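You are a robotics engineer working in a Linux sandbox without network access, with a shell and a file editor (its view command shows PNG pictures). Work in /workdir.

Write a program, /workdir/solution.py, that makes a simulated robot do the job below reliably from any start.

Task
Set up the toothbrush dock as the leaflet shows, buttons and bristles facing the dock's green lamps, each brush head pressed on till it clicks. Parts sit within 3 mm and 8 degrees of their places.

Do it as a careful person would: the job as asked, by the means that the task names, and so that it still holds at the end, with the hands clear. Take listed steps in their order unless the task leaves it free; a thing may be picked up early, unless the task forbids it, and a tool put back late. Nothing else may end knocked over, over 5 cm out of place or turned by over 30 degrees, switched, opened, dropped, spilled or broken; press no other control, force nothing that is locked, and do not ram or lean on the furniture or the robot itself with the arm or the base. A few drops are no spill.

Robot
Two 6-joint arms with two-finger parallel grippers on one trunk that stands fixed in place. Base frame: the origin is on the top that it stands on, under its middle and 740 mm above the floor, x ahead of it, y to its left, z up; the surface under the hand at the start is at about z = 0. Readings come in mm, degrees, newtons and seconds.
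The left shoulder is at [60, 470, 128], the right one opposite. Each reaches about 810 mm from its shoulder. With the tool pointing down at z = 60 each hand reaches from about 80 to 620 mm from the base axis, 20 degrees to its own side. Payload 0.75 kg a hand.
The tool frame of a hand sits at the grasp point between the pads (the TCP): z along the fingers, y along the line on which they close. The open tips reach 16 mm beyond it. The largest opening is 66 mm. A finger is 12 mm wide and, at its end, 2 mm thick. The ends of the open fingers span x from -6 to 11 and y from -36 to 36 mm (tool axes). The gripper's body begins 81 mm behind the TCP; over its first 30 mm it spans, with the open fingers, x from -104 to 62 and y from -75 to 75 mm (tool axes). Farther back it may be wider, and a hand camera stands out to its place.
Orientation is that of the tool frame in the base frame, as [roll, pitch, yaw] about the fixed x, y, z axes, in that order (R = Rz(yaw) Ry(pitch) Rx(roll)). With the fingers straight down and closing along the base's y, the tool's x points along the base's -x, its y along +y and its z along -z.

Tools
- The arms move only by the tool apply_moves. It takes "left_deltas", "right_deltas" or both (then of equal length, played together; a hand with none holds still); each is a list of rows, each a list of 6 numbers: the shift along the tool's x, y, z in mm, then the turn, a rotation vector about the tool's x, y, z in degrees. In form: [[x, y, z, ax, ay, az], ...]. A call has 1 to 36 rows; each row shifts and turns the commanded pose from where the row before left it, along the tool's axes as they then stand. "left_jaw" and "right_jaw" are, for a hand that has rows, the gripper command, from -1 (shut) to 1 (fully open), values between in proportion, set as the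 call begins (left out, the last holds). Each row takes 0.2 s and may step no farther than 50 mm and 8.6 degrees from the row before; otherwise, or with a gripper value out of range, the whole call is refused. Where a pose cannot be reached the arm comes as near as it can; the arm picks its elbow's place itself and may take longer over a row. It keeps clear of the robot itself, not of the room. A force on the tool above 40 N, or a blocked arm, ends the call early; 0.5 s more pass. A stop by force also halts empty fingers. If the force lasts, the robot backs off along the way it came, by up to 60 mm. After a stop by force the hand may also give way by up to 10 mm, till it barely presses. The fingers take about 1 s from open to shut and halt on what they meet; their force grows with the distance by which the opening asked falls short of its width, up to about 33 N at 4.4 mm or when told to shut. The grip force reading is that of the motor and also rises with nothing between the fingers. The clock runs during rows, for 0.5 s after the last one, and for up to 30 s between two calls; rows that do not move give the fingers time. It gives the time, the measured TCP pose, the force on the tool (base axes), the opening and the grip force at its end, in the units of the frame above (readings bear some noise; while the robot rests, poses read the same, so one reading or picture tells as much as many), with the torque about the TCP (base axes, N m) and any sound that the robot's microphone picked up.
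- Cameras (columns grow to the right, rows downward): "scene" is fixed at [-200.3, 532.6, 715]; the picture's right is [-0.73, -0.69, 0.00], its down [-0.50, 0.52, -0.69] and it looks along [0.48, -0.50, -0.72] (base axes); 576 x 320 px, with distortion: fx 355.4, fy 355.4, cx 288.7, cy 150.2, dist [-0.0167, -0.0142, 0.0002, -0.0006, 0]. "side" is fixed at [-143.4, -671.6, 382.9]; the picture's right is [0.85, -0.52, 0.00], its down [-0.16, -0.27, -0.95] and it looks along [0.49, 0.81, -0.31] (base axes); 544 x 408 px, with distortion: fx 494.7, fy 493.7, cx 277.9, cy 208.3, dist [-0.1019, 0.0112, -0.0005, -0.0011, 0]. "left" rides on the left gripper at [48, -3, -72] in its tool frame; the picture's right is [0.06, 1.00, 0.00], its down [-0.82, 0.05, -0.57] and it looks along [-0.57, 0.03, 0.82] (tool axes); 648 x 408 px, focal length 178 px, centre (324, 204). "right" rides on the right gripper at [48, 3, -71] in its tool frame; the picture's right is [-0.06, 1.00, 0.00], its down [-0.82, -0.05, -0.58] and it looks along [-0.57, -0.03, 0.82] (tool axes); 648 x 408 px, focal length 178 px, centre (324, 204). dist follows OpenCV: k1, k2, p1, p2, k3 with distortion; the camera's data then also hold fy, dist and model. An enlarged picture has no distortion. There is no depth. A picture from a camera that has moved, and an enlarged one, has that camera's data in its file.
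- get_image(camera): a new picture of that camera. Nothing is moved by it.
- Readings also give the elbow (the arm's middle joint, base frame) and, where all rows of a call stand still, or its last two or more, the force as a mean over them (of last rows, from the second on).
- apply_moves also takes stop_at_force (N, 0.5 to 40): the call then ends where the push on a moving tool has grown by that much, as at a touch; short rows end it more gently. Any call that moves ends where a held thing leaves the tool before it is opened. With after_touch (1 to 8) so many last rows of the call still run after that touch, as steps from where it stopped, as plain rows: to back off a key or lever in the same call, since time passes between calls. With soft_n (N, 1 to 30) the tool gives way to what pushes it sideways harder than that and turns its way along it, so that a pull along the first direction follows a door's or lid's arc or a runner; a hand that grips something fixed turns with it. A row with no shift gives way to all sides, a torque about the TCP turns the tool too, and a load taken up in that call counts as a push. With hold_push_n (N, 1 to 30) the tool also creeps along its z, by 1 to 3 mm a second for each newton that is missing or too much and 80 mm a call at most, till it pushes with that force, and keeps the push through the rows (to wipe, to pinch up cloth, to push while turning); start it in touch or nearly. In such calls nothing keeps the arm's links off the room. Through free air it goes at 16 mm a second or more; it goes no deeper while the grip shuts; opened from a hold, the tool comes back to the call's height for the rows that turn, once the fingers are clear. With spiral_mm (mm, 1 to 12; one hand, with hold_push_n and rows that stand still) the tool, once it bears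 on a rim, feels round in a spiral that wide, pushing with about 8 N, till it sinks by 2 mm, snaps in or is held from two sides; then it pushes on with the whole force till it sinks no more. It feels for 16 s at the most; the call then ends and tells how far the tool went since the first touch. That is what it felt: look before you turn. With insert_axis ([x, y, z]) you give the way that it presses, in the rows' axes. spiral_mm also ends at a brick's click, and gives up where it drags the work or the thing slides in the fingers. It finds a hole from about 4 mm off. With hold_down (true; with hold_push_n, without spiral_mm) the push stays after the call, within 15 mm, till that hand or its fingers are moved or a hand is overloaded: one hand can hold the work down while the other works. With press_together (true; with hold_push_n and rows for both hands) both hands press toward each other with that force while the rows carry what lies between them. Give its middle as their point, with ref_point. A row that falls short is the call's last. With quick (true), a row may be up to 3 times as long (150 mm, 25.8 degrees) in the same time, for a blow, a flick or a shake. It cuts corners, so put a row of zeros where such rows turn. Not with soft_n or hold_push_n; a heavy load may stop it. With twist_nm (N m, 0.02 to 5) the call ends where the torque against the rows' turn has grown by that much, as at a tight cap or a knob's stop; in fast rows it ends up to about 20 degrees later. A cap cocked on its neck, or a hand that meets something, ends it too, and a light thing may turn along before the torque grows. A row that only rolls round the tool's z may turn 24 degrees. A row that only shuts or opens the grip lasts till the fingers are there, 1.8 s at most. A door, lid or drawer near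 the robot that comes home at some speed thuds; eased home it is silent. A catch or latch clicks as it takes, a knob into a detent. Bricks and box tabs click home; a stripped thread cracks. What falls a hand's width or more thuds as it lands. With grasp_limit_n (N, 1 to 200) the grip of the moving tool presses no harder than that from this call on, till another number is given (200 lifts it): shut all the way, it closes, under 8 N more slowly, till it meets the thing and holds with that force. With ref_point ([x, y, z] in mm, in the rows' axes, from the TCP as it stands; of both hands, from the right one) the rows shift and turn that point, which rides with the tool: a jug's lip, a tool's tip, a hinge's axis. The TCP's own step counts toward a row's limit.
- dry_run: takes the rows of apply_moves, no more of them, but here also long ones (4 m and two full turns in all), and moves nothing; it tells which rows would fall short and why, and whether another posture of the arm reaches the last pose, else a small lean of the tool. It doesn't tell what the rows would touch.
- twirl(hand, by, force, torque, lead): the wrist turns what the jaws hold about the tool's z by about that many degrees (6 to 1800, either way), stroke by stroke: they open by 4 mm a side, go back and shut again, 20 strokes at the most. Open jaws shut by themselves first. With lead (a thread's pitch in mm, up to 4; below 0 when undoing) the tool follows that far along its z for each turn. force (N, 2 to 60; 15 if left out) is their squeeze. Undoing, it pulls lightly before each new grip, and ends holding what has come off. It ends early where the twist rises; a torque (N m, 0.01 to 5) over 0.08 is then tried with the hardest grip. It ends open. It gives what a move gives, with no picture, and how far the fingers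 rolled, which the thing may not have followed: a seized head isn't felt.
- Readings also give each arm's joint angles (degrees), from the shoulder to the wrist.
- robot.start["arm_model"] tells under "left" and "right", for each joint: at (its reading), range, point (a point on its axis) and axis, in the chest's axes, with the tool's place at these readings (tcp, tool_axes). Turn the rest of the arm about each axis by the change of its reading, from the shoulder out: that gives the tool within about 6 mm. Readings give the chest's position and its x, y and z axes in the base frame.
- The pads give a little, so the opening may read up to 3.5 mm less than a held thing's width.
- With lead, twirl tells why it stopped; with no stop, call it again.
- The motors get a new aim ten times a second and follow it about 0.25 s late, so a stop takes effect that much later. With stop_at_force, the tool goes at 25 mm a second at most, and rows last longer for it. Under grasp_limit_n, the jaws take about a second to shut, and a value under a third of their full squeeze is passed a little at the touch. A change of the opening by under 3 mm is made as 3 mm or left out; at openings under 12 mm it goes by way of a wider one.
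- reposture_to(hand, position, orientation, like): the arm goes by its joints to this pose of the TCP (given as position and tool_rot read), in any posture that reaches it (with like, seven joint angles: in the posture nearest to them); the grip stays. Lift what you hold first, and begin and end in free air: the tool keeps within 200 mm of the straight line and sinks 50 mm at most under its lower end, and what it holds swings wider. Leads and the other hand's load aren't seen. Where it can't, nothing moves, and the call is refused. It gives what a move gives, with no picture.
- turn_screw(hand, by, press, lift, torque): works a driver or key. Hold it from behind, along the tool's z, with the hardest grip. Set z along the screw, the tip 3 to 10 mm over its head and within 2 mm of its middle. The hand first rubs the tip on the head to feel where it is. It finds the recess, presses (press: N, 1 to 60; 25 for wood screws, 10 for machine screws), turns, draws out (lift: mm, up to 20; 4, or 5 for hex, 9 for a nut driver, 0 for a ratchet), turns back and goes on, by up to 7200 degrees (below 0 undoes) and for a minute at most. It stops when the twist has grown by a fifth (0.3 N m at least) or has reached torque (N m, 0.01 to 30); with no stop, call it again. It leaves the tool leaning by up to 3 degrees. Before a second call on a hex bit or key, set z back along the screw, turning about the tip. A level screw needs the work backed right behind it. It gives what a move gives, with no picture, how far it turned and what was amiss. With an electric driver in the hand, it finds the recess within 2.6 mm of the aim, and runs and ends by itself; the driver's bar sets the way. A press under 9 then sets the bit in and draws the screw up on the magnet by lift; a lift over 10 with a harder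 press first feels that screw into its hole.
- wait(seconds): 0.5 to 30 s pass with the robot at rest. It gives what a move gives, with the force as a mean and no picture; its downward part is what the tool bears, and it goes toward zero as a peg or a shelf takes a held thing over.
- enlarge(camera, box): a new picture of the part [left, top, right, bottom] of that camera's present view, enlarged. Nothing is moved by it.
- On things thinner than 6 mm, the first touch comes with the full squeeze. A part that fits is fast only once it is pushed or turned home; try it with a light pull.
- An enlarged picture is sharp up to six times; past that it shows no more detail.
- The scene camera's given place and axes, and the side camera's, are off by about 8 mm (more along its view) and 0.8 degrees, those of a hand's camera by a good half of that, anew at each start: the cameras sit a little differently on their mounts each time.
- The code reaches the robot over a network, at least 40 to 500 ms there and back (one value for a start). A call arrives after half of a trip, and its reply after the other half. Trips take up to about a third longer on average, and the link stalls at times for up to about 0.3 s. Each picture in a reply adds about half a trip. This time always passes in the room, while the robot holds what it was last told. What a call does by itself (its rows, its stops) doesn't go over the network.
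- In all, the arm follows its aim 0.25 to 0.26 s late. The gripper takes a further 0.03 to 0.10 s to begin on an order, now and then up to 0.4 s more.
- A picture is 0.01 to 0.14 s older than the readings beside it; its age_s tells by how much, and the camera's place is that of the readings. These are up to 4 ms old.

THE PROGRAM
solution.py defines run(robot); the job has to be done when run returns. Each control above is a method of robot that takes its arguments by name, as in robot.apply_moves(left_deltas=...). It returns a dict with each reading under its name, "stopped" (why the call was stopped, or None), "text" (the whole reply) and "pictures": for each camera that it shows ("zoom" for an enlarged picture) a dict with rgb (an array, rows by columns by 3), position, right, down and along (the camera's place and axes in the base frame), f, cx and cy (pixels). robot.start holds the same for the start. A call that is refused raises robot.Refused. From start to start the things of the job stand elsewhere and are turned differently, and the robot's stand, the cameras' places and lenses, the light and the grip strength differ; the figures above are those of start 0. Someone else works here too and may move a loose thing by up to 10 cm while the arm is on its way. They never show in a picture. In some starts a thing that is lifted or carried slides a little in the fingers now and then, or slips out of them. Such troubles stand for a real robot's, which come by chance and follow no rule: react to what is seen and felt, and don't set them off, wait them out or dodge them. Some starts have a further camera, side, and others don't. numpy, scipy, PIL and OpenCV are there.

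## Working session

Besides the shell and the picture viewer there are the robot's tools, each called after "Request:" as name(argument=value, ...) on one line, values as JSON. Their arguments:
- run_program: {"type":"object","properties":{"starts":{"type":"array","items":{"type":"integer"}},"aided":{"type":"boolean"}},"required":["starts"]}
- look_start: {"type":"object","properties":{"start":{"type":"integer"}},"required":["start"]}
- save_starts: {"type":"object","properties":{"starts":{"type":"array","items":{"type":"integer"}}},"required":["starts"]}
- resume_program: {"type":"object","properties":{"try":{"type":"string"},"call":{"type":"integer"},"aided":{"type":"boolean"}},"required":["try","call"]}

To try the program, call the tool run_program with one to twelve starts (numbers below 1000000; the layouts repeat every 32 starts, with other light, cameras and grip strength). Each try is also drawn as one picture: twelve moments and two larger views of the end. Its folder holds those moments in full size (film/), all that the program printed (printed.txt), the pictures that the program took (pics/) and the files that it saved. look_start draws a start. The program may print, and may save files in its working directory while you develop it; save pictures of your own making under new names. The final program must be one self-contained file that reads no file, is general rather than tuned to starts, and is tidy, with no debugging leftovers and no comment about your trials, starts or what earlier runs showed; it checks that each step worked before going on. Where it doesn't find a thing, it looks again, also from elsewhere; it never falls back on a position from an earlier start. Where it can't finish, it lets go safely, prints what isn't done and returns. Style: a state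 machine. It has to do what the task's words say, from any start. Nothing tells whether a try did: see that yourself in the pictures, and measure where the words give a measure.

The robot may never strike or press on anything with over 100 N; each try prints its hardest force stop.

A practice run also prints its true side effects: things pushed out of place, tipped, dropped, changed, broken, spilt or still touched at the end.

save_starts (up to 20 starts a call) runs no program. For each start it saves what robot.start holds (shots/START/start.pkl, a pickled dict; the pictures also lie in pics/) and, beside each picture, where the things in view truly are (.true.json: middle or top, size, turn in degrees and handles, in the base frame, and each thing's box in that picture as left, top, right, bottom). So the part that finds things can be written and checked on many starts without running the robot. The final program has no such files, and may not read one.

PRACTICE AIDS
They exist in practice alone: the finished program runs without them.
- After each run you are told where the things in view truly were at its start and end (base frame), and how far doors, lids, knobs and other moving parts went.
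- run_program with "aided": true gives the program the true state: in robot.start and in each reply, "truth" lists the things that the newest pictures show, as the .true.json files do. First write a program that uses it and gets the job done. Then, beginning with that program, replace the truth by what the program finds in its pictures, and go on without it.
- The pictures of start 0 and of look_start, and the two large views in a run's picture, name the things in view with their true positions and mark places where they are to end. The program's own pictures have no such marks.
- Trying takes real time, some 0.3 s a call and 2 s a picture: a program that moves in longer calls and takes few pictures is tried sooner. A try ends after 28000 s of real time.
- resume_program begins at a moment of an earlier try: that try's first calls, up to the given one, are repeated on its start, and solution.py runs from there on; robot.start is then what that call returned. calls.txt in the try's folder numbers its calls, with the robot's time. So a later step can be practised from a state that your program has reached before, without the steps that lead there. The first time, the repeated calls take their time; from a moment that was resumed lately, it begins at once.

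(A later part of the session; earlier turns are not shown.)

Request:
run_program(starts=[4,8,25,27,30,19,40,57], aided=true)

```text
start 4: the program ran to its end; ended at 1 s after 2 calls; force stops 0; side effects: none; picture: runs/004_start4/film.png
truly, at the start (base frame, mm): toothbrush dock middle [324.0, 74.0, 21.0], turned 155.0 degrees; drip tray middle [100.0, 141.0, 8.0], turned -46.0 degrees; pink toothbrush handle middle [237.0, 296.0, 93.0], turned -97.0 degrees; yellow name ring middle [160.0, -152.0, 5.0], turned -171.0 degrees; black toothbrush handle middle [283.0, 418.0, 93.0], turned -133.0 degrees; green name ring middle [208.0, -225.0, 5.0], turned 75.0 degrees; teal toothbrush handle middle [260.0, 357.0, 93.0], turned -103.0 degrees; orange name ring middle [195.0, -38.0, 5.0], turned 86.0 degrees; brush head middle [339.0, -143.0, 50.0], turned -119.0 degrees; brush head middle [312.0, -191.0, 50.0], turned -119.0 degrees; brush head middle [285.0, -239.0, 50.0], turned -119.0 degrees; handle block middle [260.0, 357.0, 12.0], turned -111.0 degrees; peg board middle [314.0, -192.0, 14.0], turned -119.0 degrees; leaflet middle [560.0, 96.0, 133.0], turned -91.0 degrees
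truly, at the end (base frame, mm): toothbrush dock middle [324.0, 74.0, 21.0], turned 155.0 degrees; drip tray middle [100.0, 141.0, 8.0], turned -46.0 degrees; pink toothbrush handle middle [237.0, 296.0, 93.0], turned -97.0 degrees; yellow name ring middle [160.0, -152.0, 5.0], turned -171.0 degrees; black toothbrush handle middle [283.0, 418.0, 93.0], turned -133.0 degrees; green name ring middle [208.0, -225.0, 5.0], turned 75.0 degrees; teal toothbrush handle middle [260.0, 357.0, 93.0], turned -103.0 degrees; orange name ring middle [195.0, -38.0, 5.0], turned 86.0 degrees; brush head middle [339.0, -143.0, 50.0], turned -119.0 degrees; brush head middle [312.0, -191.0, 50.0], turned -119.0 degrees; brush head middle [285.0, -239.0, 50.0], turned -119.0 degrees; handle block middle [260.0, 357.0, 12.0], turned -111.0 degrees; peg board middle [314.0, -192.0, 14.0], turned -119.0 degrees; leaflet middle [560.0, 96.0, 133.0], turned -91.0 degrees
dict_keys(['stopped', 'text', 't', 'left_position', 'left_tool_rot', 'left_force', 'left_moment', 'left_gripper_width', 'left_grip_force', 'left_joint angles', 'left_elbow', 'right_position', 'right_tool_rot', 'right_force', 'right_moment', 'right_gripper_width', 'right_grip_force', 'right_joint angles', 'right_elbow', 'chest position', 'chest axes', 'truth', 'pictures', 'arm_model'])
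<class 'list'> [{'name': 'toothbrush dock', 'centre': [324.0, 74.0, 21.0], 'size': [200.0, 85.0, 42.0], 'yaw': 155.0, 'tilt': 0, 'foot_top_z': [0.0, 42.0]}, {'name': 'drip tray', 'centre': [100.0, 141.0, 8.0], 'size': [172.0, 56.0, 16.0], 'yaw': -46.0, 'tilt': 0, 'foot_top_z': [0.0, 16.0]}, {'name': 'pink toothbrush handle', 'centre': [237.0, 296.0, 93.0], 'size': [28.0, 28.0, 175.0], 'yaw': -97.0, 'tilt': 0, 'foot_top_z': [5.0, 180.0]}, {'name': 'yellow name ring', 'centre': [160.0, -152.0, 5.0], 'size': [23.0, 23.0, 9.0], 'yaw': -171.0, 'tilt': 0, 'foot_top_z': [0.0, 9.0]}, {'name': 'black toothbrush handle', 'centre': [283.0, 418.0, 93.0], 'size': [28.0, 28.0, 175.0], 'yaw': -133.0, 'tilt': 0, 'foot_top_z': [5.0, 180.0]}, {'name': 'green name ring', 'centre': [208.0, -225.0, 5.0], 'size': [23.0, 23.0, 9.0], 'yaw': 75.0, 'tilt': 0, 'foot_top_z': [0.0, 9.0]}, {'name': 'teal toothbrush handle', 'centre': [260.0, 357.0, 93.0], 'size': [28.0, 28.0, 175.0], 'yaw': -103.0, 'tilt': 0, 'foot_top_z': [5.0, 180.0]}, {'name': 'orange name ring', 'centre': [195.0, -38.0, 5.0], 'size': [23.0, 23.0, 9.0], 'yaw': 86.0, 'tilt': 0, 'foot_top_z': [0.0, 9.0]}, {'name': 'brush head', 'centre': [339.0, -143.0, 50.0], 'size': [15.0, 19.0, 76.0], 'yaw': -119.0, 'tilt': 0, 'foot_top_z': [12.0, 88.0]}, {'name': 'brush head', 'centre': [312.0, -191.0, 50.0], 'size': [15.0, 19.0, 76.0], 'yaw': -119.0, 'tilt': 0, 'foot_top_z': [12.0, 88.0]}, {'name': 'brush head', 'centre': [285.0, -239.0, 50.0], 'size': [15.0, 19.0, 76.0], 'yaw': -119.0, 'tilt': 0, 'foot_top_z': [12.0, 88.0]}, {'name': 'handle block', 'centre': [260.0, 357.0, 12.0], 'size': [200.0, 56.0, 24.0], 'yaw': -111.0, 'tilt': 0, 'foot_top_z': [0.0, 24.0]}, {'name': 'peg board', 'centre': [314.0, -192.0, 14.0], 'size': [170.0, 50.0, 28.0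], 'yaw': -119.0, 'tilt': 0, 'foot_top_z': [0.0, 28.0]}, {'name': 'leaflet', 'centre': [560.0, 96.0, 133.0], 'size': [420.0, 193.0, 265.0], 'yaw': -91.0, 'tilt': 0, 'foot_top_z': [0.0, 265.0]}]

start 8: the program ran to its end; ended at 0 s after 2 calls; force stops 0; side effects: none; picture: runs/004_start8/film.png
truly, at the start (base frame, mm): toothbrush dock middle [234.0, 188.0, 21.0], turned -154.0 degrees; drip tray middle [198.0, 412.0, 8.0], turned 75.0 degrees; pink toothbrush handle middle [356.0, 360.0, 93.0], turned -85.0 degrees; yellow name ring middle [417.0, -68.0, 5.0], turned 10.0 degrees; black toothbrush handle middle [376.0, 488.0, 93.0], turned -121.0 degrees; green name ring middle [154.0, -14.0, 5.0], turned -56.0 degrees; teal toothbrush handle middle [366.0, 424.0, 93.0], turned -91.0 degrees; orange name ring middle [363.0, 58.0, 5.0], turned 23.0 degrees; brush head middle [296.0, -119.0, 50.0], turned -82.0 degrees; brush head middle [304.0, -174.0, 50.0], turned -82.0 degrees; brush head middle [312.0, -228.0, 50.0], turned -82.0 degrees; handle block middle [366.0, 424.0, 12.0], turned -99.0 degrees; peg board middle [306.0, -173.0, 14.0], turned -82.0 degrees; leaflet middle [560.0, 135.0, 133.0], turned -88.0 degrees
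truly, at the end (base frame, mm): toothbrush dock middle [234.0, 188.0, 21.0], turned -154.0 degrees; drip tray middle [198.0, 412.0, 8.0], turned 75.0 degrees; pink toothbrush handle middle [356.0, 360.0, 93.0], turned -85.0 degrees; yellow name ring middle [417.0, -68.0, 5.0], turned 10.0 degrees; black toothbrush handle middle [376.0, 488.0, 93.0], turned -121.0 degrees; green name ring middle [154.0, -14.0, 5.0], turned -56.0 degrees; teal toothbrush handle middle [366.0, 424.0, 93.0], turned -91.0 degrees; orange name ring middle [363.0, 58.0, 5.0], turned 23.0 degrees; brush head middle [296.0, -119.0, 50.0], turned -82.0 degrees; brush head middle [304.0, -174.0, 50.0], turned -82.0 degrees; brush head middle [312.0, -228.0, 50.0], turned -82.0 degrees; handle block middle [366.0, 424.0, 12.0], turned -99.0 degrees; peg board middle [306.0, -173.0, 14.0], turned -82.0 degrees; leaflet middle [560.0, 135.0, 133.0], turned -88.0 degrees
dict_keys(['stopped', 'text', 't', 'left_position', 'left_tool_rot', 'left_force', 'left_moment', 'left_gripper_width', 'left_grip_force', 'left_joint angles', 'left_elbow', 'right_position', 'right_tool_rot', 'right_force', 'right_moment', 'right_gripper_width', 'right_grip_force', 'right_joint angles', 'right_elbow', 'chest position', 'chest axes', 'truth', 'pictures', 'arm_model'])
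<class 'list'> [{'name': 'toothbrush dock', 'centre': [234.0, 188.0, 21.0], 'size': [200.0, 85.0, 42.0], 'yaw': -154.0, 'tilt': 0, 'foot_top_z': [0.0, 42.0]}, {'name': 'drip tray', 'centre': [198.0, 412.0, 8.0], 'size': [172.0, 56.0, 16.0], 'yaw': 75.0, 'tilt': 0, 'foot_top_z': [0.0, 16.0]}, {'name': 'pink toothbrush handle', 'centre': [356.0, 360.0, 93.0], 'size': [28.0, 28.0, 175.0], 'yaw': -85.0, 'tilt': 0, 'foot_top_z': [5.0, 180.0]}, {'name': 'yellow name ring', 'centre': [417.0, -68.0, 5.0], 'size': [23.0, 23.0, 9.0], 'yaw': 10.0, 'tilt': 0, 'foot_top_z': [0.0, 9.0]}, {'name': 'black toothbrush handle', 'centre': [376.0, 488.0, 93.0], 'size': [28.0, 28.0, 175.0], 'yaw': -121.0, 'tilt': 0, 'foot_top_z': [5.0, 180.0]}, {'name': 'green name ring', 'centre': [154.0, -14.0, 5.0], 'size': [23.0, 23.0, 9.0], 'yaw': -56.0, 'tilt': 0, 'foot_top_z': [0.0, 9.0]}, {'name': 'teal toothbrush handle', 'centre': [366.0, 424.0, 93.0], 'size': [28.0, 28.0, 175.0], 'yaw': -91.0, 'tilt': 0, 'foot_top_z': [5.0, 180.0]}, {'name': 'orange name ring', 'centre': [363.0, 58.0, 5.0], 'size': [23.0, 23.0, 9.0], 'yaw': 23.0, 'tilt': 0, 'foot_top_z': [0.0, 9.0]}, {'name': 'brush head', 'centre': [296.0, -119.0, 50.0], 'size': [15.0, 19.0, 76.0], 'yaw': -82.0, 'tilt': 0, 'foot_top_z': [12.0, 88.0]}, {'name': 'brush head', 'centre': [304.0, -174.0, 50.0], 'size': [15.0, 19.0, 76.0], 'yaw': -82.0, 'tilt': 0, 'foot_top_z': [12.0, 88.0]}, {'name': 'brush head', 'centre': [312.0, -228.0, 50.0], 'size': [15.0, 19.0, 76.0], 'yaw': -82.0, 'tilt': 0, 'foot_top_z': [12.0, 88.0]}, {'name': 'handle block', 'centre': [366.0, 424.0, 12.0], 'size': [200.0, 56.0, 24.0], 'yaw': -99.0, 'tilt': 0, 'foot_top_z': [0.0, 24.0]}, {'name': 'peg board', 'centre': [306.0, -173.0, 14.0], 'size': [170.0, 50.0, 28.0], 'yaw':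 -82.0, 'tilt': 0, 'foot_top_z': [0.0, 28.0]}, {'name': 'leaflet', 'centre': [560.0, 135.0, 133.0], 'size': [420.0, 193.0, 265.0], 'yaw': -88.0, 'tilt': 0, 'foot_top_z': [0.0, 265.0]}]

start 25: the program ran to its end; ended at 0 s after 2 calls; force stops 0; side effects: none; picture: runs/004_start25/film.png
truly, at the start (base frame, mm): toothbrush dock middle [166.0, 84.0, 21.0], turned 75.0 degrees; drip tray middle [-10.0, 246.0, 8.0], turned 109.0 degrees; pink toothbrush handle middle [340.0, 302.0, 93.0], turned -46.0 degrees; yellow name ring middle [71.0, -90.0, 5.0], turned -170.0 degrees; black toothbrush handle middle [276.0, 415.0, 93.0], turned -82.0 degrees; green name ring middle [409.0, -209.0, 5.0], turned -96.0 degrees; teal toothbrush handle middle [308.0, 358.0, 93.0], turned -52.0 degrees; orange name ring middle [295.0, -23.0, 5.0], turned 167.0 degrees; brush head middle [154.0, -102.0, 50.0], turned -72.0 degrees; brush head middle [171.0, -154.0, 50.0], turned -72.0 degrees; brush head middle [188.0, -207.0, 50.0], turned -72.0 degrees; handle block middle [308.0, 358.0, 12.0], turned -60.0 degrees; leaflet middle [550.0, 158.0, 133.0], turned -90.0 degrees; peg board middle [173.0, -154.0, 14.0], turned -72.0 degrees
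truly, at the end (base frame, mm): toothbrush dock middle [166.0, 84.0, 21.0], turned 75.0 degrees; drip tray middle [-10.0, 246.0, 8.0], turned 109.0 degrees; pink toothbrush handle middle [340.0, 302.0, 93.0], turned -46.0 degrees; yellow name ring middle [71.0, -90.0, 5.0], turned -170.0 degrees; black toothbrush handle middle [276.0, 415.0, 93.0], turned -82.0 degrees; green name ring middle [409.0, -209.0, 5.0], turned -96.0 degrees; teal toothbrush handle middle [308.0, 358.0, 93.0], turned -52.0 degrees; orange name ring middle [295.0, -23.0, 5.0], turned 167.0 degrees; brush head middle [154.0, -102.0, 50.0], turned -72.0 degrees; brush head middle [171.0, -154.0, 50.0], turned -72.0 degrees; brush head middle [188.0, -207.0, 50.0], turned -72.0 degrees; handle block middle [308.0, 358.0, 12.0], turned -60.0 degrees; leaflet middle [550.0, 158.0, 133.0], turned -90.0 degrees; peg board middle [173.0, -154.0, 14.0], turned -72.0 degrees
dict_keys(['stopped', 'text', 't', 'left_position', 'left_tool_rot', 'left_force', 'left_moment', 'left_gripper_width', 'left_grip_force', 'left_joint angles', 'left_elbow', 'right_position', 'right_tool_rot', 'right_force', 'right_moment', 'right_gripper_width', 'right_grip_force', 'right_joint angles', 'right_elbow', 'chest position', 'chest axes', 'truth', 'pictures', 'arm_model'])
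<class 'list'> [{'name': 'toothbrush dock', 'centre': [166.0, 84.0, 21.0], 'size': [200.0, 85.0, 42.0], 'yaw': 75.0, 'tilt': 0, 'foot_top_z': [0.0, 42.0]}, {'name': 'drip tray', 'centre': [-10.0, 246.0, 8.0], 'size': [172.0, 56.0, 16.0], 'yaw': 109.0, 'tilt': 0, 'foot_top_z': [0.0, 16.0]}, {'name': 'pink toothbrush handle', 'centre': [340.0, 302.0, 93.0], 'size': [28.0, 28.0, 175.0], 'yaw': -46.0, 'tilt': 0, 'foot_top_z': [5.0, 180.0]}, {'name': 'yellow name ring', 'centre': [71.0, -90.0, 5.0], 'size': [23.0, 23.0, 9.0], 'yaw': -170.0, 'tilt': 0, 'foot_top_z': [0.0, 9.0]}, {'name': 'black toothbrush handle', 'centre': [276.0, 415.0, 93.0], 'size': [28.0, 28.0, 175.0], 'yaw': -82.0, 'tilt': 0, 'foot_top_z': [5.0, 180.0]}, {'name': 'green name ring', 'centre': [409.0, -209.0, 5.0], 'size': [23.0, 23.0, 9.0], 'yaw': -96.0, 'tilt': 0, 'foot_top_z': [0.0, 9.0]}, {'name': 'teal toothbrush handle', 'centre': [308.0, 358.0, 93.0], 'size': [28.0, 28.0, 175.0], 'yaw': -52.0, 'tilt': 0, 'foot_top_z': [5.0, 180.0]}, {'name': 'orange name ring', 'centre': [295.0, -23.0, 5.0], 'size': [23.0, 23.0, 9.0], 'yaw': 167.0, 'tilt': 0, 'foot_top_z': [0.0, 9.0]}, {'name': 'brush head', 'centre': [154.0, -102.0, 50.0], 'size': [15.0, 19.0, 76.0], 'yaw': -72.0, 'tilt': 0, 'foot_top_z': [12.0, 88.0]}, {'name': 'brush head', 'centre': [171.0, -154.0, 50.0], 'size': [15.0, 19.0, 76.0], 'yaw': -72.0, 'tilt': 0, 'foot_top_z': [12.0, 88.0]}, {'name': 'brush head', 'centre': [188.0, -207.0, 50.0], 'size': [15.0, 19.0, 76.0], 'yaw': -72.0, 'tilt': 0, 'foot_top_z': [12.0, 88.0]}, {'name': 'handle block', 'centre': [308.0, 358.0, 12.0], 'size': [200.0, 56.0, 24.0], 'yaw': -60.0, 'tilt': 0, 'foot_top_z': [0.0, 24.0]}, {'name': 'leaflet', 'centre': [550.0, 158.0, 133.0], 'size': [420.0, 193.0, 265.0], 'yaw':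 -90.0, 'tilt': 0, 'foot_top_z': [0.0, 265.0]}, {'name': 'peg board', 'centre': [173.0, -154.0, 14.0], 'size': [170.0, 50.0, 28.0], 'yaw': -72.0, 'tilt': 0, 'foot_top_z': [0.0, 28.0]}]

start 27: the program ran to its end; ended at 1 s after 2 calls; force stops 0; side effects: none; picture: runs/004_start27/film.png
truly, at the start (base frame, mm): toothbrush dock middle [237.0, 59.0, 21.0], turned -173.0 degrees; drip tray middle [154.0, 220.0, 8.0], turned -155.0 degrees; pink toothbrush handle middle [363.0, 348.0, 93.0], turned -79.0 degrees; yellow name ring middle [-28.0, -248.0, 5.0], turned 176.0 degrees; black toothbrush handle middle [371.0, 478.0, 93.0], turned -115.0 degrees; green name ring middle [217.0, -250.0, 5.0], turned 50.0 degrees; teal toothbrush handle middle [367.0, 413.0, 93.0], turned -85.0 degrees; orange name ring middle [263.0, -273.0, 5.0], turned 102.0 degrees; brush head middle [315.0, -76.0, 50.0], turned -96.0 degrees; brush head middle [309.0, -130.0, 50.0], turned -96.0 degrees; brush head middle [303.0, -185.0, 50.0], turned -96.0 degrees; handle block middle [367.0, 413.0, 12.0], turned -93.0 degrees; leaflet middle [498.0, 39.0, 133.0], turned -82.0 degrees; peg board middle [311.0, -130.0, 14.0], turned -96.0 degrees
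truly, at the end (base frame, mm): toothbrush dock middle [237.0, 59.0, 21.0], turned -173.0 degrees; drip tray middle [154.0, 220.0, 8.0], turned -155.0 degrees; pink toothbrush handle middle [363.0, 348.0, 93.0], turned -79.0 degrees; yellow name ring middle [-28.0, -248.0, 5.0], turned 176.0 degrees; black toothbrush handle middle [371.0, 478.0, 93.0], turned -115.0 degrees; green name ring middle [217.0, -250.0, 5.0], turned 50.0 degrees; teal toothbrush handle middle [367.0, 413.0, 93.0], turned -85.0 degrees; orange name ring middle [263.0, -273.0, 5.0], turned 102.0 degrees; brush head middle [315.0, -76.0, 50.0], turned -96.0 degrees; brush head middle [309.0, -130.0, 50.0], turned -96.0 degrees; brush head middle [303.0, -185.0, 50.0], turned -96.0 degrees; handle block middle [367.0, 413.0, 12.0], turned -93.0 degrees; leaflet middle [498.0, 39.0, 133.0], turned -82.0 degrees; peg board middle [311.0, -130.0, 14.0], turned -96.0 degrees
dict_keys(['stopped', 'text', 't', 'left_position', 'left_tool_rot', 'left_force', 'left_moment', 'left_gripper_width', 'left_grip_force', 'left_joint angles', 'left_elbow', 'right_position', 'right_tool_rot', 'right_force', 'right_moment', 'right_gripper_width', 'right_grip_force', 'right_joint angles', 'right_elbow', 'chest position', 'chest axes', 'truth', 'pictures', 'arm_model'])
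<class 'list'> [{'name': 'toothbrush dock', 'centre': [237.0, 59.0, 21.0], 'size': [200.0, 85.0, 42.0], 'yaw': -173.0, 'tilt': 0, 'foot_top_z': [0.0, 42.0]}, {'name': 'drip tray', 'centre': [154.0, 220.0, 8.0], 'size': [172.0, 56.0, 16.0], 'yaw': -155.0, 'tilt': 0, 'foot_top_z': [0.0, 16.0]}, {'name': 'pink toothbrush handle', 'centre': [363.0, 348.0, 93.0], 'size': [28.0, 28.0, 175.0], 'yaw': -79.0, 'tilt': 0, 'foot_top_z': [5.0, 180.0]}, {'name': 'yellow name ring', 'centre': [-28.0, -248.0, 5.0], 'size': [23.0, 23.0, 9.0], 'yaw': 176.0, 'tilt': 0, 'foot_top_z': [0.0, 9.0]}, {'name': 'black toothbrush handle', 'centre': [371.0, 478.0, 93.0], 'size': [28.0, 28.0, 175.0], 'yaw': -115.0, 'tilt': 0, 'foot_top_z': [5.0, 180.0]}, {'name': 'green name ring', 'centre': [217.0, -250.0, 5.0], 'size': [23.0, 23.0, 9.0], 'yaw': 50.0, 'tilt': 0, 'foot_top_z': [0.0, 9.0]}, {'name': 'teal toothbrush handle', 'centre': [367.0, 413.0, 93.0], 'size': [28.0, 28.0, 175.0], 'yaw': -85.0, 'tilt': 0, 'foot_top_z': [5.0, 180.0]}, {'name': 'orange name ring', 'centre': [263.0, -273.0, 5.0], 'size': [23.0, 23.0, 9.0], 'yaw': 102.0, 'tilt': 0, 'foot_top_z': [0.0, 9.0]}, {'name': 'brush head', 'centre': [315.0, -76.0, 50.0], 'size': [15.0, 19.0, 76.0], 'yaw': -96.0, 'tilt': 0, 'foot_top_z': [12.0, 88.0]}, {'name': 'brush head', 'centre': [309.0, -130.0, 50.0], 'size': [15.0, 19.0, 76.0], 'yaw': -96.0, 'tilt': 0, 'foot_top_z': [12.0, 88.0]}, {'name': 'brush head', 'centre': [303.0, -185.0, 50.0], 'size': [15.0, 19.0, 76.0], 'yaw': -96.0, 'tilt': 0, 'foot_top_z': [12.0, 88.0]}, {'name': 'handle block', 'centre': [367.0, 413.0, 12.0], 'size': [200.0, 56.0, 24.0], 'yaw': -93.0, 'tilt': 0, 'foot_top_z': [0.0, 24.0]}, {'name': 'leaflet', 'centre': [498.0, 39.0, 133.0], 'size': [420.0, 193.0, 265.0], 'yaw':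 -82.0, 'tilt': 0, 'foot_top_z': [0.0, 265.0]}, {'name': 'peg board', 'centre': [311.0, -130.0, 14.0], 'size': [170.0, 50.0, 28.0], 'yaw': -96.0, 'tilt': 0, 'foot_top_z': [0.0, 28.0]}]

start 30: the program ran to its end; ended at 1 s after 2 calls; force stops 0; side effects: none; picture: runs/004_start30/film.png
truly, at the start (base frame, mm): toothbrush dock middle [180.0, 195.0, 21.0], turned -63.0 degrees; drip tray middle [225.0, 448.0, 8.0], turned 79.0 degrees; pink toothbrush handle middle [502.0, 272.0, 93.0], turned -65.0 degrees; yellow name ring middle [315.0, -86.0, 5.0], turned 97.0 degrees; black toothbrush handle middle [476.0, 399.0, 93.0], turned -101.0 degrees; green name ring middle [248.0, -25.0, 5.0], turned -117.0 degrees; teal toothbrush handle middle [489.0, 336.0, 93.0], turned -71.0 degrees; orange name ring middle [588.0, -155.0, 5.0], turned -179.0 degrees; brush head middle [476.0, -33.0, 50.0], turned -115.0 degrees; brush head middle [452.0, -83.0, 50.0], turned -115.0 degrees; brush head middle [429.0, -133.0, 50.0], turned -115.0 degrees; handle block middle [489.0, 336.0, 12.0], turned -79.0 degrees; peg board middle [454.0, -84.0, 14.0], turned -115.0 degrees; leaflet middle [653.0, 132.0, 133.0], turned -91.0 degrees
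truly, at the end (base frame, mm): toothbrush dock middle [180.0, 195.0, 21.0], turned -63.0 degrees; drip tray middle [225.0, 448.0, 8.0], turned 79.0 degrees; pink toothbrush handle middle [502.0, 272.0, 93.0], turned -65.0 degrees; yellow name ring middle [315.0, -86.0, 5.0], turned 97.0 degrees; black toothbrush handle middle [476.0, 399.0, 93.0], turned -101.0 degrees; green name ring middle [248.0, -25.0, 5.0], turned -117.0 degrees; teal toothbrush handle middle [489.0, 336.0, 93.0], turned -71.0 degrees; orange name ring middle [588.0, -155.0, 5.0], turned -179.0 degrees; brush head middle [476.0, -33.0, 50.0], turned -115.0 degrees; brush head middle [452.0, -83.0, 50.0], turned -115.0 degrees; brush head middle [429.0, -133.0, 50.0], turned -115.0 degrees; handle block middle [489.0, 336.0, 12.0], turned -79.0 degrees; peg board middle [454.0, -84.0, 14.0], turned -115.0 degrees; leaflet middle [653.0, 132.0, 133.0], turned -91.0 degrees
dict_keys(['stopped', 'text', 't', 'left_position', 'left_tool_rot', 'left_force', 'left_moment', 'left_gripper_width', 'left_grip_force', 'left_joint angles', 'left_elbow', 'right_position', 'right_tool_rot', 'right_force', 'right_moment', 'right_gripper_width', 'right_grip_force', 'right_joint angles', 'right_elbow', 'chest position', 'chest axes', 'truth', 'pictures', 'arm_model'])
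<class 'list'> [{'name': 'toothbrush dock', 'centre': [180.0, 195.0, 21.0], 'size': [200.0, 85.0, 42.0], 'yaw': -63.0, 'tilt': 0, 'foot_top_z': [0.0, 42.0]}, {'name': 'drip tray', 'centre': [225.0, 448.0, 8.0], 'size': [172.0, 56.0, 16.0], 'yaw': 79.0, 'tilt': 0, 'foot_top_z': [0.0, 16.0]}, {'name': 'pink toothbrush handle', 'centre': [502.0, 272.0, 93.0], 'size': [28.0, 28.0, 175.0], 'yaw': -65.0, 'tilt': 0, 'foot_top_z': [5.0, 180.0]}, {'name': 'yellow name ring', 'centre': [315.0, -86.0, 5.0], 'size': [23.0, 23.0, 9.0], 'yaw': 97.0, 'tilt': 0, 'foot_top_z': [0.0, 9.0]}, {'name': 'black toothbrush handle', 'centre': [476.0, 399.0, 93.0], 'size': [28.0, 28.0, 175.0], 'yaw': -101.0, 'tilt': 0, 'foot_top_z': [5.0, 180.0]}, {'name': 'green name ring', 'centre': [248.0, -25.0, 5.0], 'size': [23.0, 23.0, 9.0], 'yaw': -117.0, 'tilt': 0, 'foot_top_z': [0.0, 9.0]}, {'name': 'teal toothbrush handle', 'centre': [489.0, 336.0, 93.0], 'size': [28.0, 28.0, 175.0], 'yaw': -71.0, 'tilt': 0, 'foot_top_z': [5.0, 180.0]}, {'name': 'orange name ring', 'centre': [588.0, -155.0, 5.0], 'size': [23.0, 23.0, 9.0], 'yaw': -179.0, 'tilt': 0, 'foot_top_z': [0.0, 9.0]}, {'name': 'brush head', 'centre': [476.0, -33.0, 50.0], 'size': [15.0, 19.0, 76.0], 'yaw': -115.0, 'tilt': 0, 'foot_top_z': [12.0, 88.0]}, {'name': 'brush head', 'centre': [452.0, -83.0, 50.0], 'size': [15.0, 19.0, 76.0], 'yaw': -115.0, 'tilt': 0, 'foot_top_z': [12.0, 88.0]}, {'name': 'brush head', 'centre': [429.0, -133.0, 50.0], 'size': [15.0, 19.0, 76.0], 'yaw': -115.0, 'tilt': 0, 'foot_top_z': [12.0, 88.0]}, {'name': 'handle block', 'centre': [489.0, 336.0, 12.0], 'size': [200.0, 56.0, 24.0], 'yaw': -79.0, 'tilt': 0, 'foot_top_z': [0.0, 24.0]}, {'name': 'peg board', 'centre': [454.0, -84.0, 14.0], 'size': [170.0, 50.0, 28.0], 'yaw':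 -115.0, 'tilt': 0, 'foot_top_z': [0.0, 28.0]}, {'name': 'leaflet', 'centre': [653.0, 132.0, 133.0], 'size': [420.0, 193.0, 265.0], 'yaw': -91.0, 'tilt': 0, 'foot_top_z': [0.0, 265.0]}]

start 19: the program ran to its end; ended at 1 s after 2 calls; force stops 0; side effects: none; picture: runs/004_start19/film.png
truly, at the start (base frame, mm): toothbrush dock middle [227.0, 47.0, 21.0], turned 29.0 degrees; drip tray middle [200.0, 257.0, 8.0], turned 102.0 degrees; pink toothbrush handle middle [464.0, 85.0, 93.0], turned -76.0 degrees; yellow name ring middle [453.0, -149.0, 5.0], turned 100.0 degrees; black toothbrush handle middle [464.0, 215.0, 93.0], turned -112.0 degrees; green name ring middle [299.0, -277.0, 5.0], turned -163.0 degrees; teal toothbrush handle middle [464.0, 150.0, 93.0], turned -82.0 degrees; orange name ring middle [413.0, 6.0, 5.0], turned -112.0 degrees; brush head middle [509.0, -215.0, 50.0], turned -96.0 degrees; brush head middle [503.0, -269.0, 50.0], turned -96.0 degrees; brush head middle [497.0, -324.0, 50.0], turned -96.0 degrees; peg board middle [505.0, -270.0, 14.0], turned -96.0 degrees; handle block middle [464.0, 150.0, 12.0], turned -90.0 degrees; leaflet middle [676.0, -20.0, 133.0], turned -89.0 degrees
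truly, at the end (base frame, mm): toothbrush dock middle [227.0, 47.0, 21.0], turned 29.0 degrees; drip tray middle [200.0, 257.0, 8.0], turned 102.0 degrees; pink toothbrush handle middle [464.0, 85.0, 93.0], turned -76.0 degrees; yellow name ring middle [453.0, -149.0, 5.0], turned 100.0 degrees; black toothbrush handle middle [464.0, 215.0, 93.0], turned -112.0 degrees; green name ring middle [299.0, -277.0, 5.0], turned -163.0 degrees; teal toothbrush handle middle [464.0, 150.0, 93.0], turned -82.0 degrees; orange name ring middle [413.0, 6.0, 5.0], turned -112.0 degrees; brush head middle [509.0, -215.0, 50.0], turned -96.0 degrees; brush head middle [503.0, -269.0, 50.0], turned -96.0 degrees; brush head middle [497.0, -324.0, 50.0], turned -96.0 degrees; peg board middle [505.0, -270.0, 14.0], turned -96.0 degrees; handle block middle [464.0, 150.0, 12.0], turned -90.0 degrees; leaflet middle [676.0, -20.0, 133.0], turned -89.0 degrees
dict_keys(['stopped', 'text', 't', 'left_position', 'left_tool_rot', 'left_force', 'left_moment', 'left_gripper_width', 'left_grip_force', 'left_joint angles', 'left_elbow', 'right_position', 'right_tool_rot', 'right_force', 'right_moment', 'right_gripper_width', 'right_grip_force', 'right_joint angles', 'right_elbow', 'chest position', 'chest axes', 'truth', 'pictures', 'arm_model'])
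<class 'list'> [{'name': 'toothbrush dock', 'centre': [227.0, 47.0, 21.0], 'size': [200.0, 85.0, 42.0], 'yaw': 29.0, 'tilt': 0, 'foot_top_z': [0.0, 42.0]}, {'name': 'drip tray', 'centre': [200.0, 257.0, 8.0], 'size': [172.0, 56.0, 16.0], 'yaw': 102.0, 'tilt': 0, 'foot_top_z': [0.0, 16.0]}, {'name': 'pink toothbrush handle', 'centre': [464.0, 85.0, 93.0], 'size': [28.0, 28.0, 175.0], 'yaw': -76.0, 'tilt': 0, 'foot_top_z': [5.0, 180.0]}, {'name': 'yellow name ring', 'centre': [453.0, -149.0, 5.0], 'size': [23.0, 23.0, 9.0], 'yaw': 100.0, 'tilt': 0, 'foot_top_z': [0.0, 9.0]}, {'name': 'black toothbrush handle', 'centre': [464.0, 215.0, 93.0], 'size': [28.0, 28.0, 175.0], 'yaw': -112.0, 'tilt': 0, 'foot_top_z': [5.0, 180.0]}, {'name': 'green name ring', 'centre': [299.0, -277.0, 5.0], 'size': [23.0, 23.0, 9.0], 'yaw': -163.0, 'tilt': 0, 'foot_top_z': [0.0, 9.0]}, {'name': 'teal toothbrush handle', 'centre': [464.0, 150.0, 93.0], 'size': [28.0, 28.0, 175.0], 'yaw': -82.0, 'tilt': 0, 'foot_top_z': [5.0, 180.0]}, {'name': 'orange name ring', 'centre': [413.0, 6.0, 5.0], 'size': [23.0, 23.0, 9.0], 'yaw': -112.0, 'tilt': 0, 'foot_top_z': [0.0, 9.0]}, {'name': 'brush head', 'centre': [509.0, -215.0, 50.0], 'size': [15.0, 19.0, 76.0], 'yaw': -96.0, 'tilt': 0, 'foot_top_z': [12.0, 88.0]}, {'name': 'brush head', 'centre': [503.0, -269.0, 50.0], 'size': [15.0, 19.0, 76.0], 'yaw': -96.0, 'tilt': 0, 'foot_top_z': [12.0, 88.0]}, {'name': 'brush head', 'centre': [497.0, -324.0, 50.0], 'size': [15.0, 19.0, 76.0], 'yaw': -96.0, 'tilt': 0, 'foot_top_z': [12.0, 88.0]}, {'name': 'peg board', 'centre': [505.0, -270.0, 14.0], 'size': [170.0, 50.0, 28.0], 'yaw': -96.0, 'tilt': 0, 'foot_top_z': [0.0, 28.0]}, {'name': 'handle block', 'centre': [464.0, 150.0, 12.0], 'size': [200.0, 56.0, 24.0], 'yaw':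 -90.0, 'tilt': 0, 'foot_top_z': [0.0, 24.0]}, {'name': 'leaflet', 'centre': [676.0, -20.0, 133.0], 'size': [420.0, 193.0, 265.0], 'yaw': -89.0, 'tilt': 0, 'foot_top_z': [0.0, 265.0]}]

start 40: the program ran to its end; ended at 0 s after 0 calls; force stops 0; side effects: none; picture: runs/004_start40/film.png
truly, at the start (base frame, mm): toothbrush dock middle [234.0, 188.0, 21.0], turned -154.0 degrees; drip tray middle [198.0, 412.0, 8.0], turned 75.0 degrees; pink toothbrush handle middle [356.0, 360.0, 93.0], turned -85.0 degrees; yellow name ring middle [417.0, -68.0, 5.0], turned 10.0 degrees; black toothbrush handle middle [376.0, 488.0, 93.0], turned -121.0 degrees; green name ring middle [154.0, -14.0, 5.0], turned -56.0 degrees; teal toothbrush handle middle [366.0, 424.0, 93.0], turned -91.0 degrees; orange name ring middle [363.0, 58.0, 5.0], turned 23.0 degrees; brush head middle [296.0, -119.0, 50.0], turned -82.0 degrees; brush head middle [304.0, -174.0, 50.0], turned -82.0 degrees; brush head middle [312.0, -228.0, 50.0], turned -82.0 degrees; handle block middle [366.0, 424.0, 12.0], turned -99.0 degrees; peg board middle [306.0, -173.0, 14.0], turned -82.0 degrees
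truly, at the end (base frame, mm): toothbrush dock middle [234.0, 188.0, 21.0], turned -154.0 degrees; drip tray middle [198.0, 412.0, 8.0], turned 75.0 degrees; pink toothbrush handle middle [356.0, 360.0, 93.0], turned -85.0 degrees; yellow name ring middle [417.0, -68.0, 5.0], turned 10.0 degrees; black toothbrush handle middle [376.0, 488.0, 93.0], turned -121.0 degrees; green name ring middle [154.0, -14.0, 5.0], turned -56.0 degrees; teal toothbrush handle middle [366.0, 424.0, 93.0], turned -91.0 degrees; orange name ring middle [363.0, 58.0, 5.0], turned 23.0 degrees; brush head middle [296.0, -119.0, 50.0], turned -82.0 degrees; brush head middle [304.0, -174.0, 50.0], turned -82.0 degrees; brush head middle [312.0, -228.0, 50.0], turned -82.0 degrees; handle block middle [366.0, 424.0, 12.0], turned -99.0 degrees; peg board middle [306.0, -173.0, 14.0], turned -82.0 degrees
dict_keys(['stopped', 'text', 't', 'left_position', 'left_tool_rot', 'left_force', 'left_moment', 'left_gripper_width', 'left_grip_force', 'left_joint angles', 'left_elbow', 'right_position', 'right_tool_rot', 'right_force', 'right_moment', 'right_gripper_width', 'right_grip_force', 'right_joint angles', 'right_elbow', 'chest position', 'chest axes', 'truth', 'pictures', 'arm_model'])
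<class 'list'> [{'name': 'toothbrush dock', 'centre': [234.0, 188.0, 21.0], 'size': [200.0, 85.0, 42.0], 'yaw': -154.0, 'tilt': 0, 'foot_top_z': [0.0, 42.0]}, {'name': 'drip tray', 'centre': [198.0, 412.0, 8.0], 'size': [172.0, 56.0, 16.0], 'yaw': 75.0, 'tilt': 0, 'foot_top_z': [0.0, 16.0]}, {'name': 'pink toothbrush handle', 'centre': [356.0, 360.0, 93.0], 'size': [28.0, 28.0, 175.0], 'yaw': -85.0, 'tilt': 0, 'foot_top_z': [5.0, 180.0]}, {'name': 'yellow name ring', 'centre': [417.0, -68.0, 5.0], 'size': [23.0, 23.0, 9.0], 'yaw': 10.0, 'tilt': 0, 'foot_top_z': [0.0, 9.0]}, {'name': 'black toothbrush handle', 'centre': [376.0, 488.0, 93.0], 'size': [28.0, 28.0, 175.0], 'yaw': -121.0, 'tilt': 0, 'foot_top_z': [5.0, 180.0]}, {'name': 'green name ring', 'centre': [154.0, -14.0, 5.0], 'size': [23.0, 23.0, 9.0], 'yaw': -56.0, 'tilt': 0, 'foot_top_z': [0.0, 9.0]}, {'name': 'teal toothbrush handle', 'centre': [366.0, 424.0, 93.0], 'size': [28.0, 28.0, 175.0], 'yaw': -91.0, 'tilt': 0, 'foot_top_z': [5.0, 180.0]}, {'name': 'orange name ring', 'centre': [363.0, 58.0, 5.0], 'size': [23.0, 23.0, 9.0], 'yaw': 23.0, 'tilt': 0, 'foot_top_z': [0.0, 9.0]}, {'name': 'brush head', 'centre': [296.0, -119.0, 50.0], 'size': [15.0, 19.0, 76.0], 'yaw': -82.0, 'tilt': 0, 'foot_top_z': [12.0, 88.0]}, {'name': 'brush head', 'centre': [304.0, -174.0, 50.0], 'size': [15.0, 19.0, 76.0], 'yaw': -82.0, 'tilt': 0, 'foot_top_z': [12.0, 88.0]}, {'name': 'brush head', 'centre': [312.0, -228.0, 50.0], 'size': [15.0, 19.0, 76.0], 'yaw': -82.0, 'tilt': 0, 'foot_top_z': [12.0, 88.0]}, {'name': 'handle block', 'centre': [366.0, 424.0, 12.0], 'size': [200.0, 56.0, 24.0], 'yaw': -99.0, 'tilt': 0, 'foot_top_z': [0.0, 24.0]}, {'name': 'peg board', 'centre': [306.0, -173.0, 14.0], 'size': [170.0, 50.0, 28.0], 'yaw':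 -82.0, 'tilt': 0, 'foot_top_z': [0.0, 28.0]}]

start 57: the program ran to its end; ended at 0 s after 2 calls; force stops 0; side effects: none; picture: runs/004_start57/film.png
truly, at the start (base frame, mm): toothbrush dock middle [166.0, 84.0, 21.0], turned 75.0 degrees; drip tray middle [-10.0, 246.0, 8.0], turned 109.0 degrees; pink toothbrush handle middle [340.0, 302.0, 93.0], turned -46.0 degrees; yellow name ring middle [71.0, -90.0, 5.0], turned -170.0 degrees; black toothbrush handle middle [276.0, 415.0, 93.0], turned -82.0 degrees; green name ring middle [409.0, -209.0, 5.0], turned -96.0 degrees; teal toothbrush handle middle [308.0, 358.0, 93.0], turned -52.0 degrees; orange name ring middle [295.0, -23.0, 5.0], turned 167.0 degrees; brush head middle [154.0, -102.0, 50.0], turned -72.0 degrees; brush head middle [171.0, -154.0, 50.0], turned -72.0 degrees; brush head middle [188.0, -207.0, 50.0], turned -72.0 degrees; handle block middle [308.0, 358.0, 12.0], turned -60.0 degrees; leaflet middle [550.0, 158.0, 133.0], turned -90.0 degrees; peg board middle [173.0, -154.0, 14.0], turned -72.0 degrees
truly, at the end (base frame, mm): toothbrush dock middle [166.0, 84.0, 21.0], turned 75.0 degrees; drip tray middle [-10.0, 246.0, 8.0], turned 109.0 degrees; pink toothbrush handle middle [340.0, 302.0, 93.0], turned -46.0 degrees; yellow name ring middle [71.0, -90.0, 5.0], turned -170.0 degrees; black toothbrush handle middle [276.0, 415.0, 93.0], turned -82.0 degrees; green name ring middle [409.0, -209.0, 5.0], turned -96.0 degrees; teal toothbrush handle middle [308.0, 358.0, 93.0], turned -52.0 degrees; orange name ring middle [295.0, -23.0, 5.0], turned 167.0 degrees; brush head middle [154.0, -102.0, 50.0], turned -72.0 degrees; brush head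 middle [171.0, -154.0, 50.0], turned -72.0 degrees; brush head middle [188.0, -207.0, 50.0], turned -72.0 degrees; handle block middle [308.0, 358.0, 12.0], turned -60.0 degrees; leaflet middle [550.0, 158.0, 133.0], turned -90.0 degrees; peg board middle [173.0, -154.0, 14.0], turned -72.0 degrees
dict_keys(['stopped', 'text', 't', 'left_position', 'left_tool_rot', 'left_force', 'left_moment', 'left_gripper_width', 'left_grip_force', 'left_joint angles', 'left_elbow', 'right_position', 'right_tool_rot', 'right_force', 'right_moment', 'right_gripper_width', 'right_grip_force', 'right_joint angles', 'right_elbow', 'chest position', 'chest axes', 'truth', 'pictures', 'arm_model'])
<class 'list'> [{'name': 'toothbrush dock', 'centre': [166.0, 84.0, 21.0], 'size': [200.0, 85.0, 42.0], 'yaw': 75.0, 'tilt': 0, 'foot_top_z': [0.0, 42.0]}, {'name': 'drip tray', 'centre': [-10.0, 246.0, 8.0], 'size': [172.0, 56.0, 16.0], 'yaw': 109.0, 'tilt': 0, 'foot_top_z': [0.0, 16.0]}, {'name': 'pink toothbrush handle', 'centre': [340.0, 302.0, 93.0], 'size': [28.0, 28.0, 175.0], 'yaw': -46.0, 'tilt': 0, 'foot_top_z': [5.0, 180.0]}, {'name': 'yellow name ring', 'centre': [71.0, -90.0, 5.0], 'size': [23.0, 23.0, 9.0], 'yaw': -170.0, 'tilt': 0, 'foot_top_z': [0.0, 9.0]}, {'name': 'black toothbrush handle', 'centre': [276.0, 415.0, 93.0], 'size': [28.0, 28.0, 175.0], 'yaw': -82.0, 'tilt': 0, 'foot_top_z': [5.0, 180.0]}, {'name': 'green name ring', 'centre': [409.0, -209.0, 5.0], 'size': [23.0, 23.0, 9.0], 'yaw': -96.0, 'tilt': 0, 'foot_top_z': [0.0, 9.0]}, {'name': 'teal toothbrush handle', 'centre': [308.0, 358.0, 93.0], 'size': [28.0, 28.0, 175.0], 'yaw': -52.0, 'tilt': 0, 'foot_top_z': [5.0, 180.0]}, {'name': 'orange name ring', 'centre': [295.0, -23.0, 5.0], 'size': [23.0, 23.0, 9.0], 'yaw':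 167.0, 'tilt': 0, 'foot_top_z': [0.0, 9.0]}, {'name': 'brush head', 'centre': [154.0, -102.0, 50.0], 'size': [15.0, 19.0, 76.0], 'yaw': -72.0, 'tilt': 0, 'foot_top_z': [12.0, 88.0]}, {'name': 'brush head', 'centre': [171.0, -154.0, 50.0], 'size': [15.0, 19.0, 76.0], 'yaw': -72.0, 'tilt': 0, 'foot_top_z': [12.0, 88.0]}, {'name': 'brush head', 'centre': [188.0, -207.0, 50.0], 'size': [15.0, 19.0, 76.0], 'yaw': -72.0, 'tilt': 0, 'foot_top_z': [12.0, 88.0]}, {'name': 'handle block', 'centre': [308.0, 358.0, 12.0], 'size': [200.0, 56.0, 24.0], 'yaw': -60.0, 'tilt': 0, 'foot_top_z': [0.0, 24.0]}, {'name': 'leaflet', 'centre': [550.0, 158.0, 133.0], 'size': [420.0, 193.0, 265.0], 'yaw': -90.0, 'tilt': 0, 'foot_top_z': [0.0, 265.0]}, {'name': 'peg board', 'centre': [173.0, -154.0, 14.0], 'size': [170.0, 50.0, 28.0], 'yaw': -72.0, 'tilt': 0, 'foot_top_z': [0.0, 28.0]}]
```

```bash
cd /workdir; python3 -c "
from PIL import Image
import glob
fs=sorted(glob.glob('runs/004*/pics/*zoom*.png'))
print(fs)
W=Image.new('RGB',(560*4,400*4))
for i,f in enumerate(fs):
    W.paste(Image.open(f),((i%4)*560,(i//4)*400))
W.save('/tmp/a.png')
"
```

```text
['runs/004_start19/pics/001_zoom.png', 'runs/004_start19/pics/002_zoom.png', 'runs/004_start25/pics/001_zoom.png', 'runs/004_start25/pics/002_zoom.png', 'runs/004_start27/pics/001_zoom.png', 'runs/004_start27/pics/002_zoom.png', 'runs/004_start30/pics/001_zoom.png', 'runs/004_start30/pics/002_zoom.png', 'runs/004_start4/pics/001_zoom.png', 'runs/004_start4/pics/002_zoom.png', 'runs/004_start57/pics/001_zoom.png', 'runs/004_start57/pics/002_zoom.png', 'runs/004_start8/pics/001_zoom.png', 'runs/004_start8/pics/002_zoom.png']
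```

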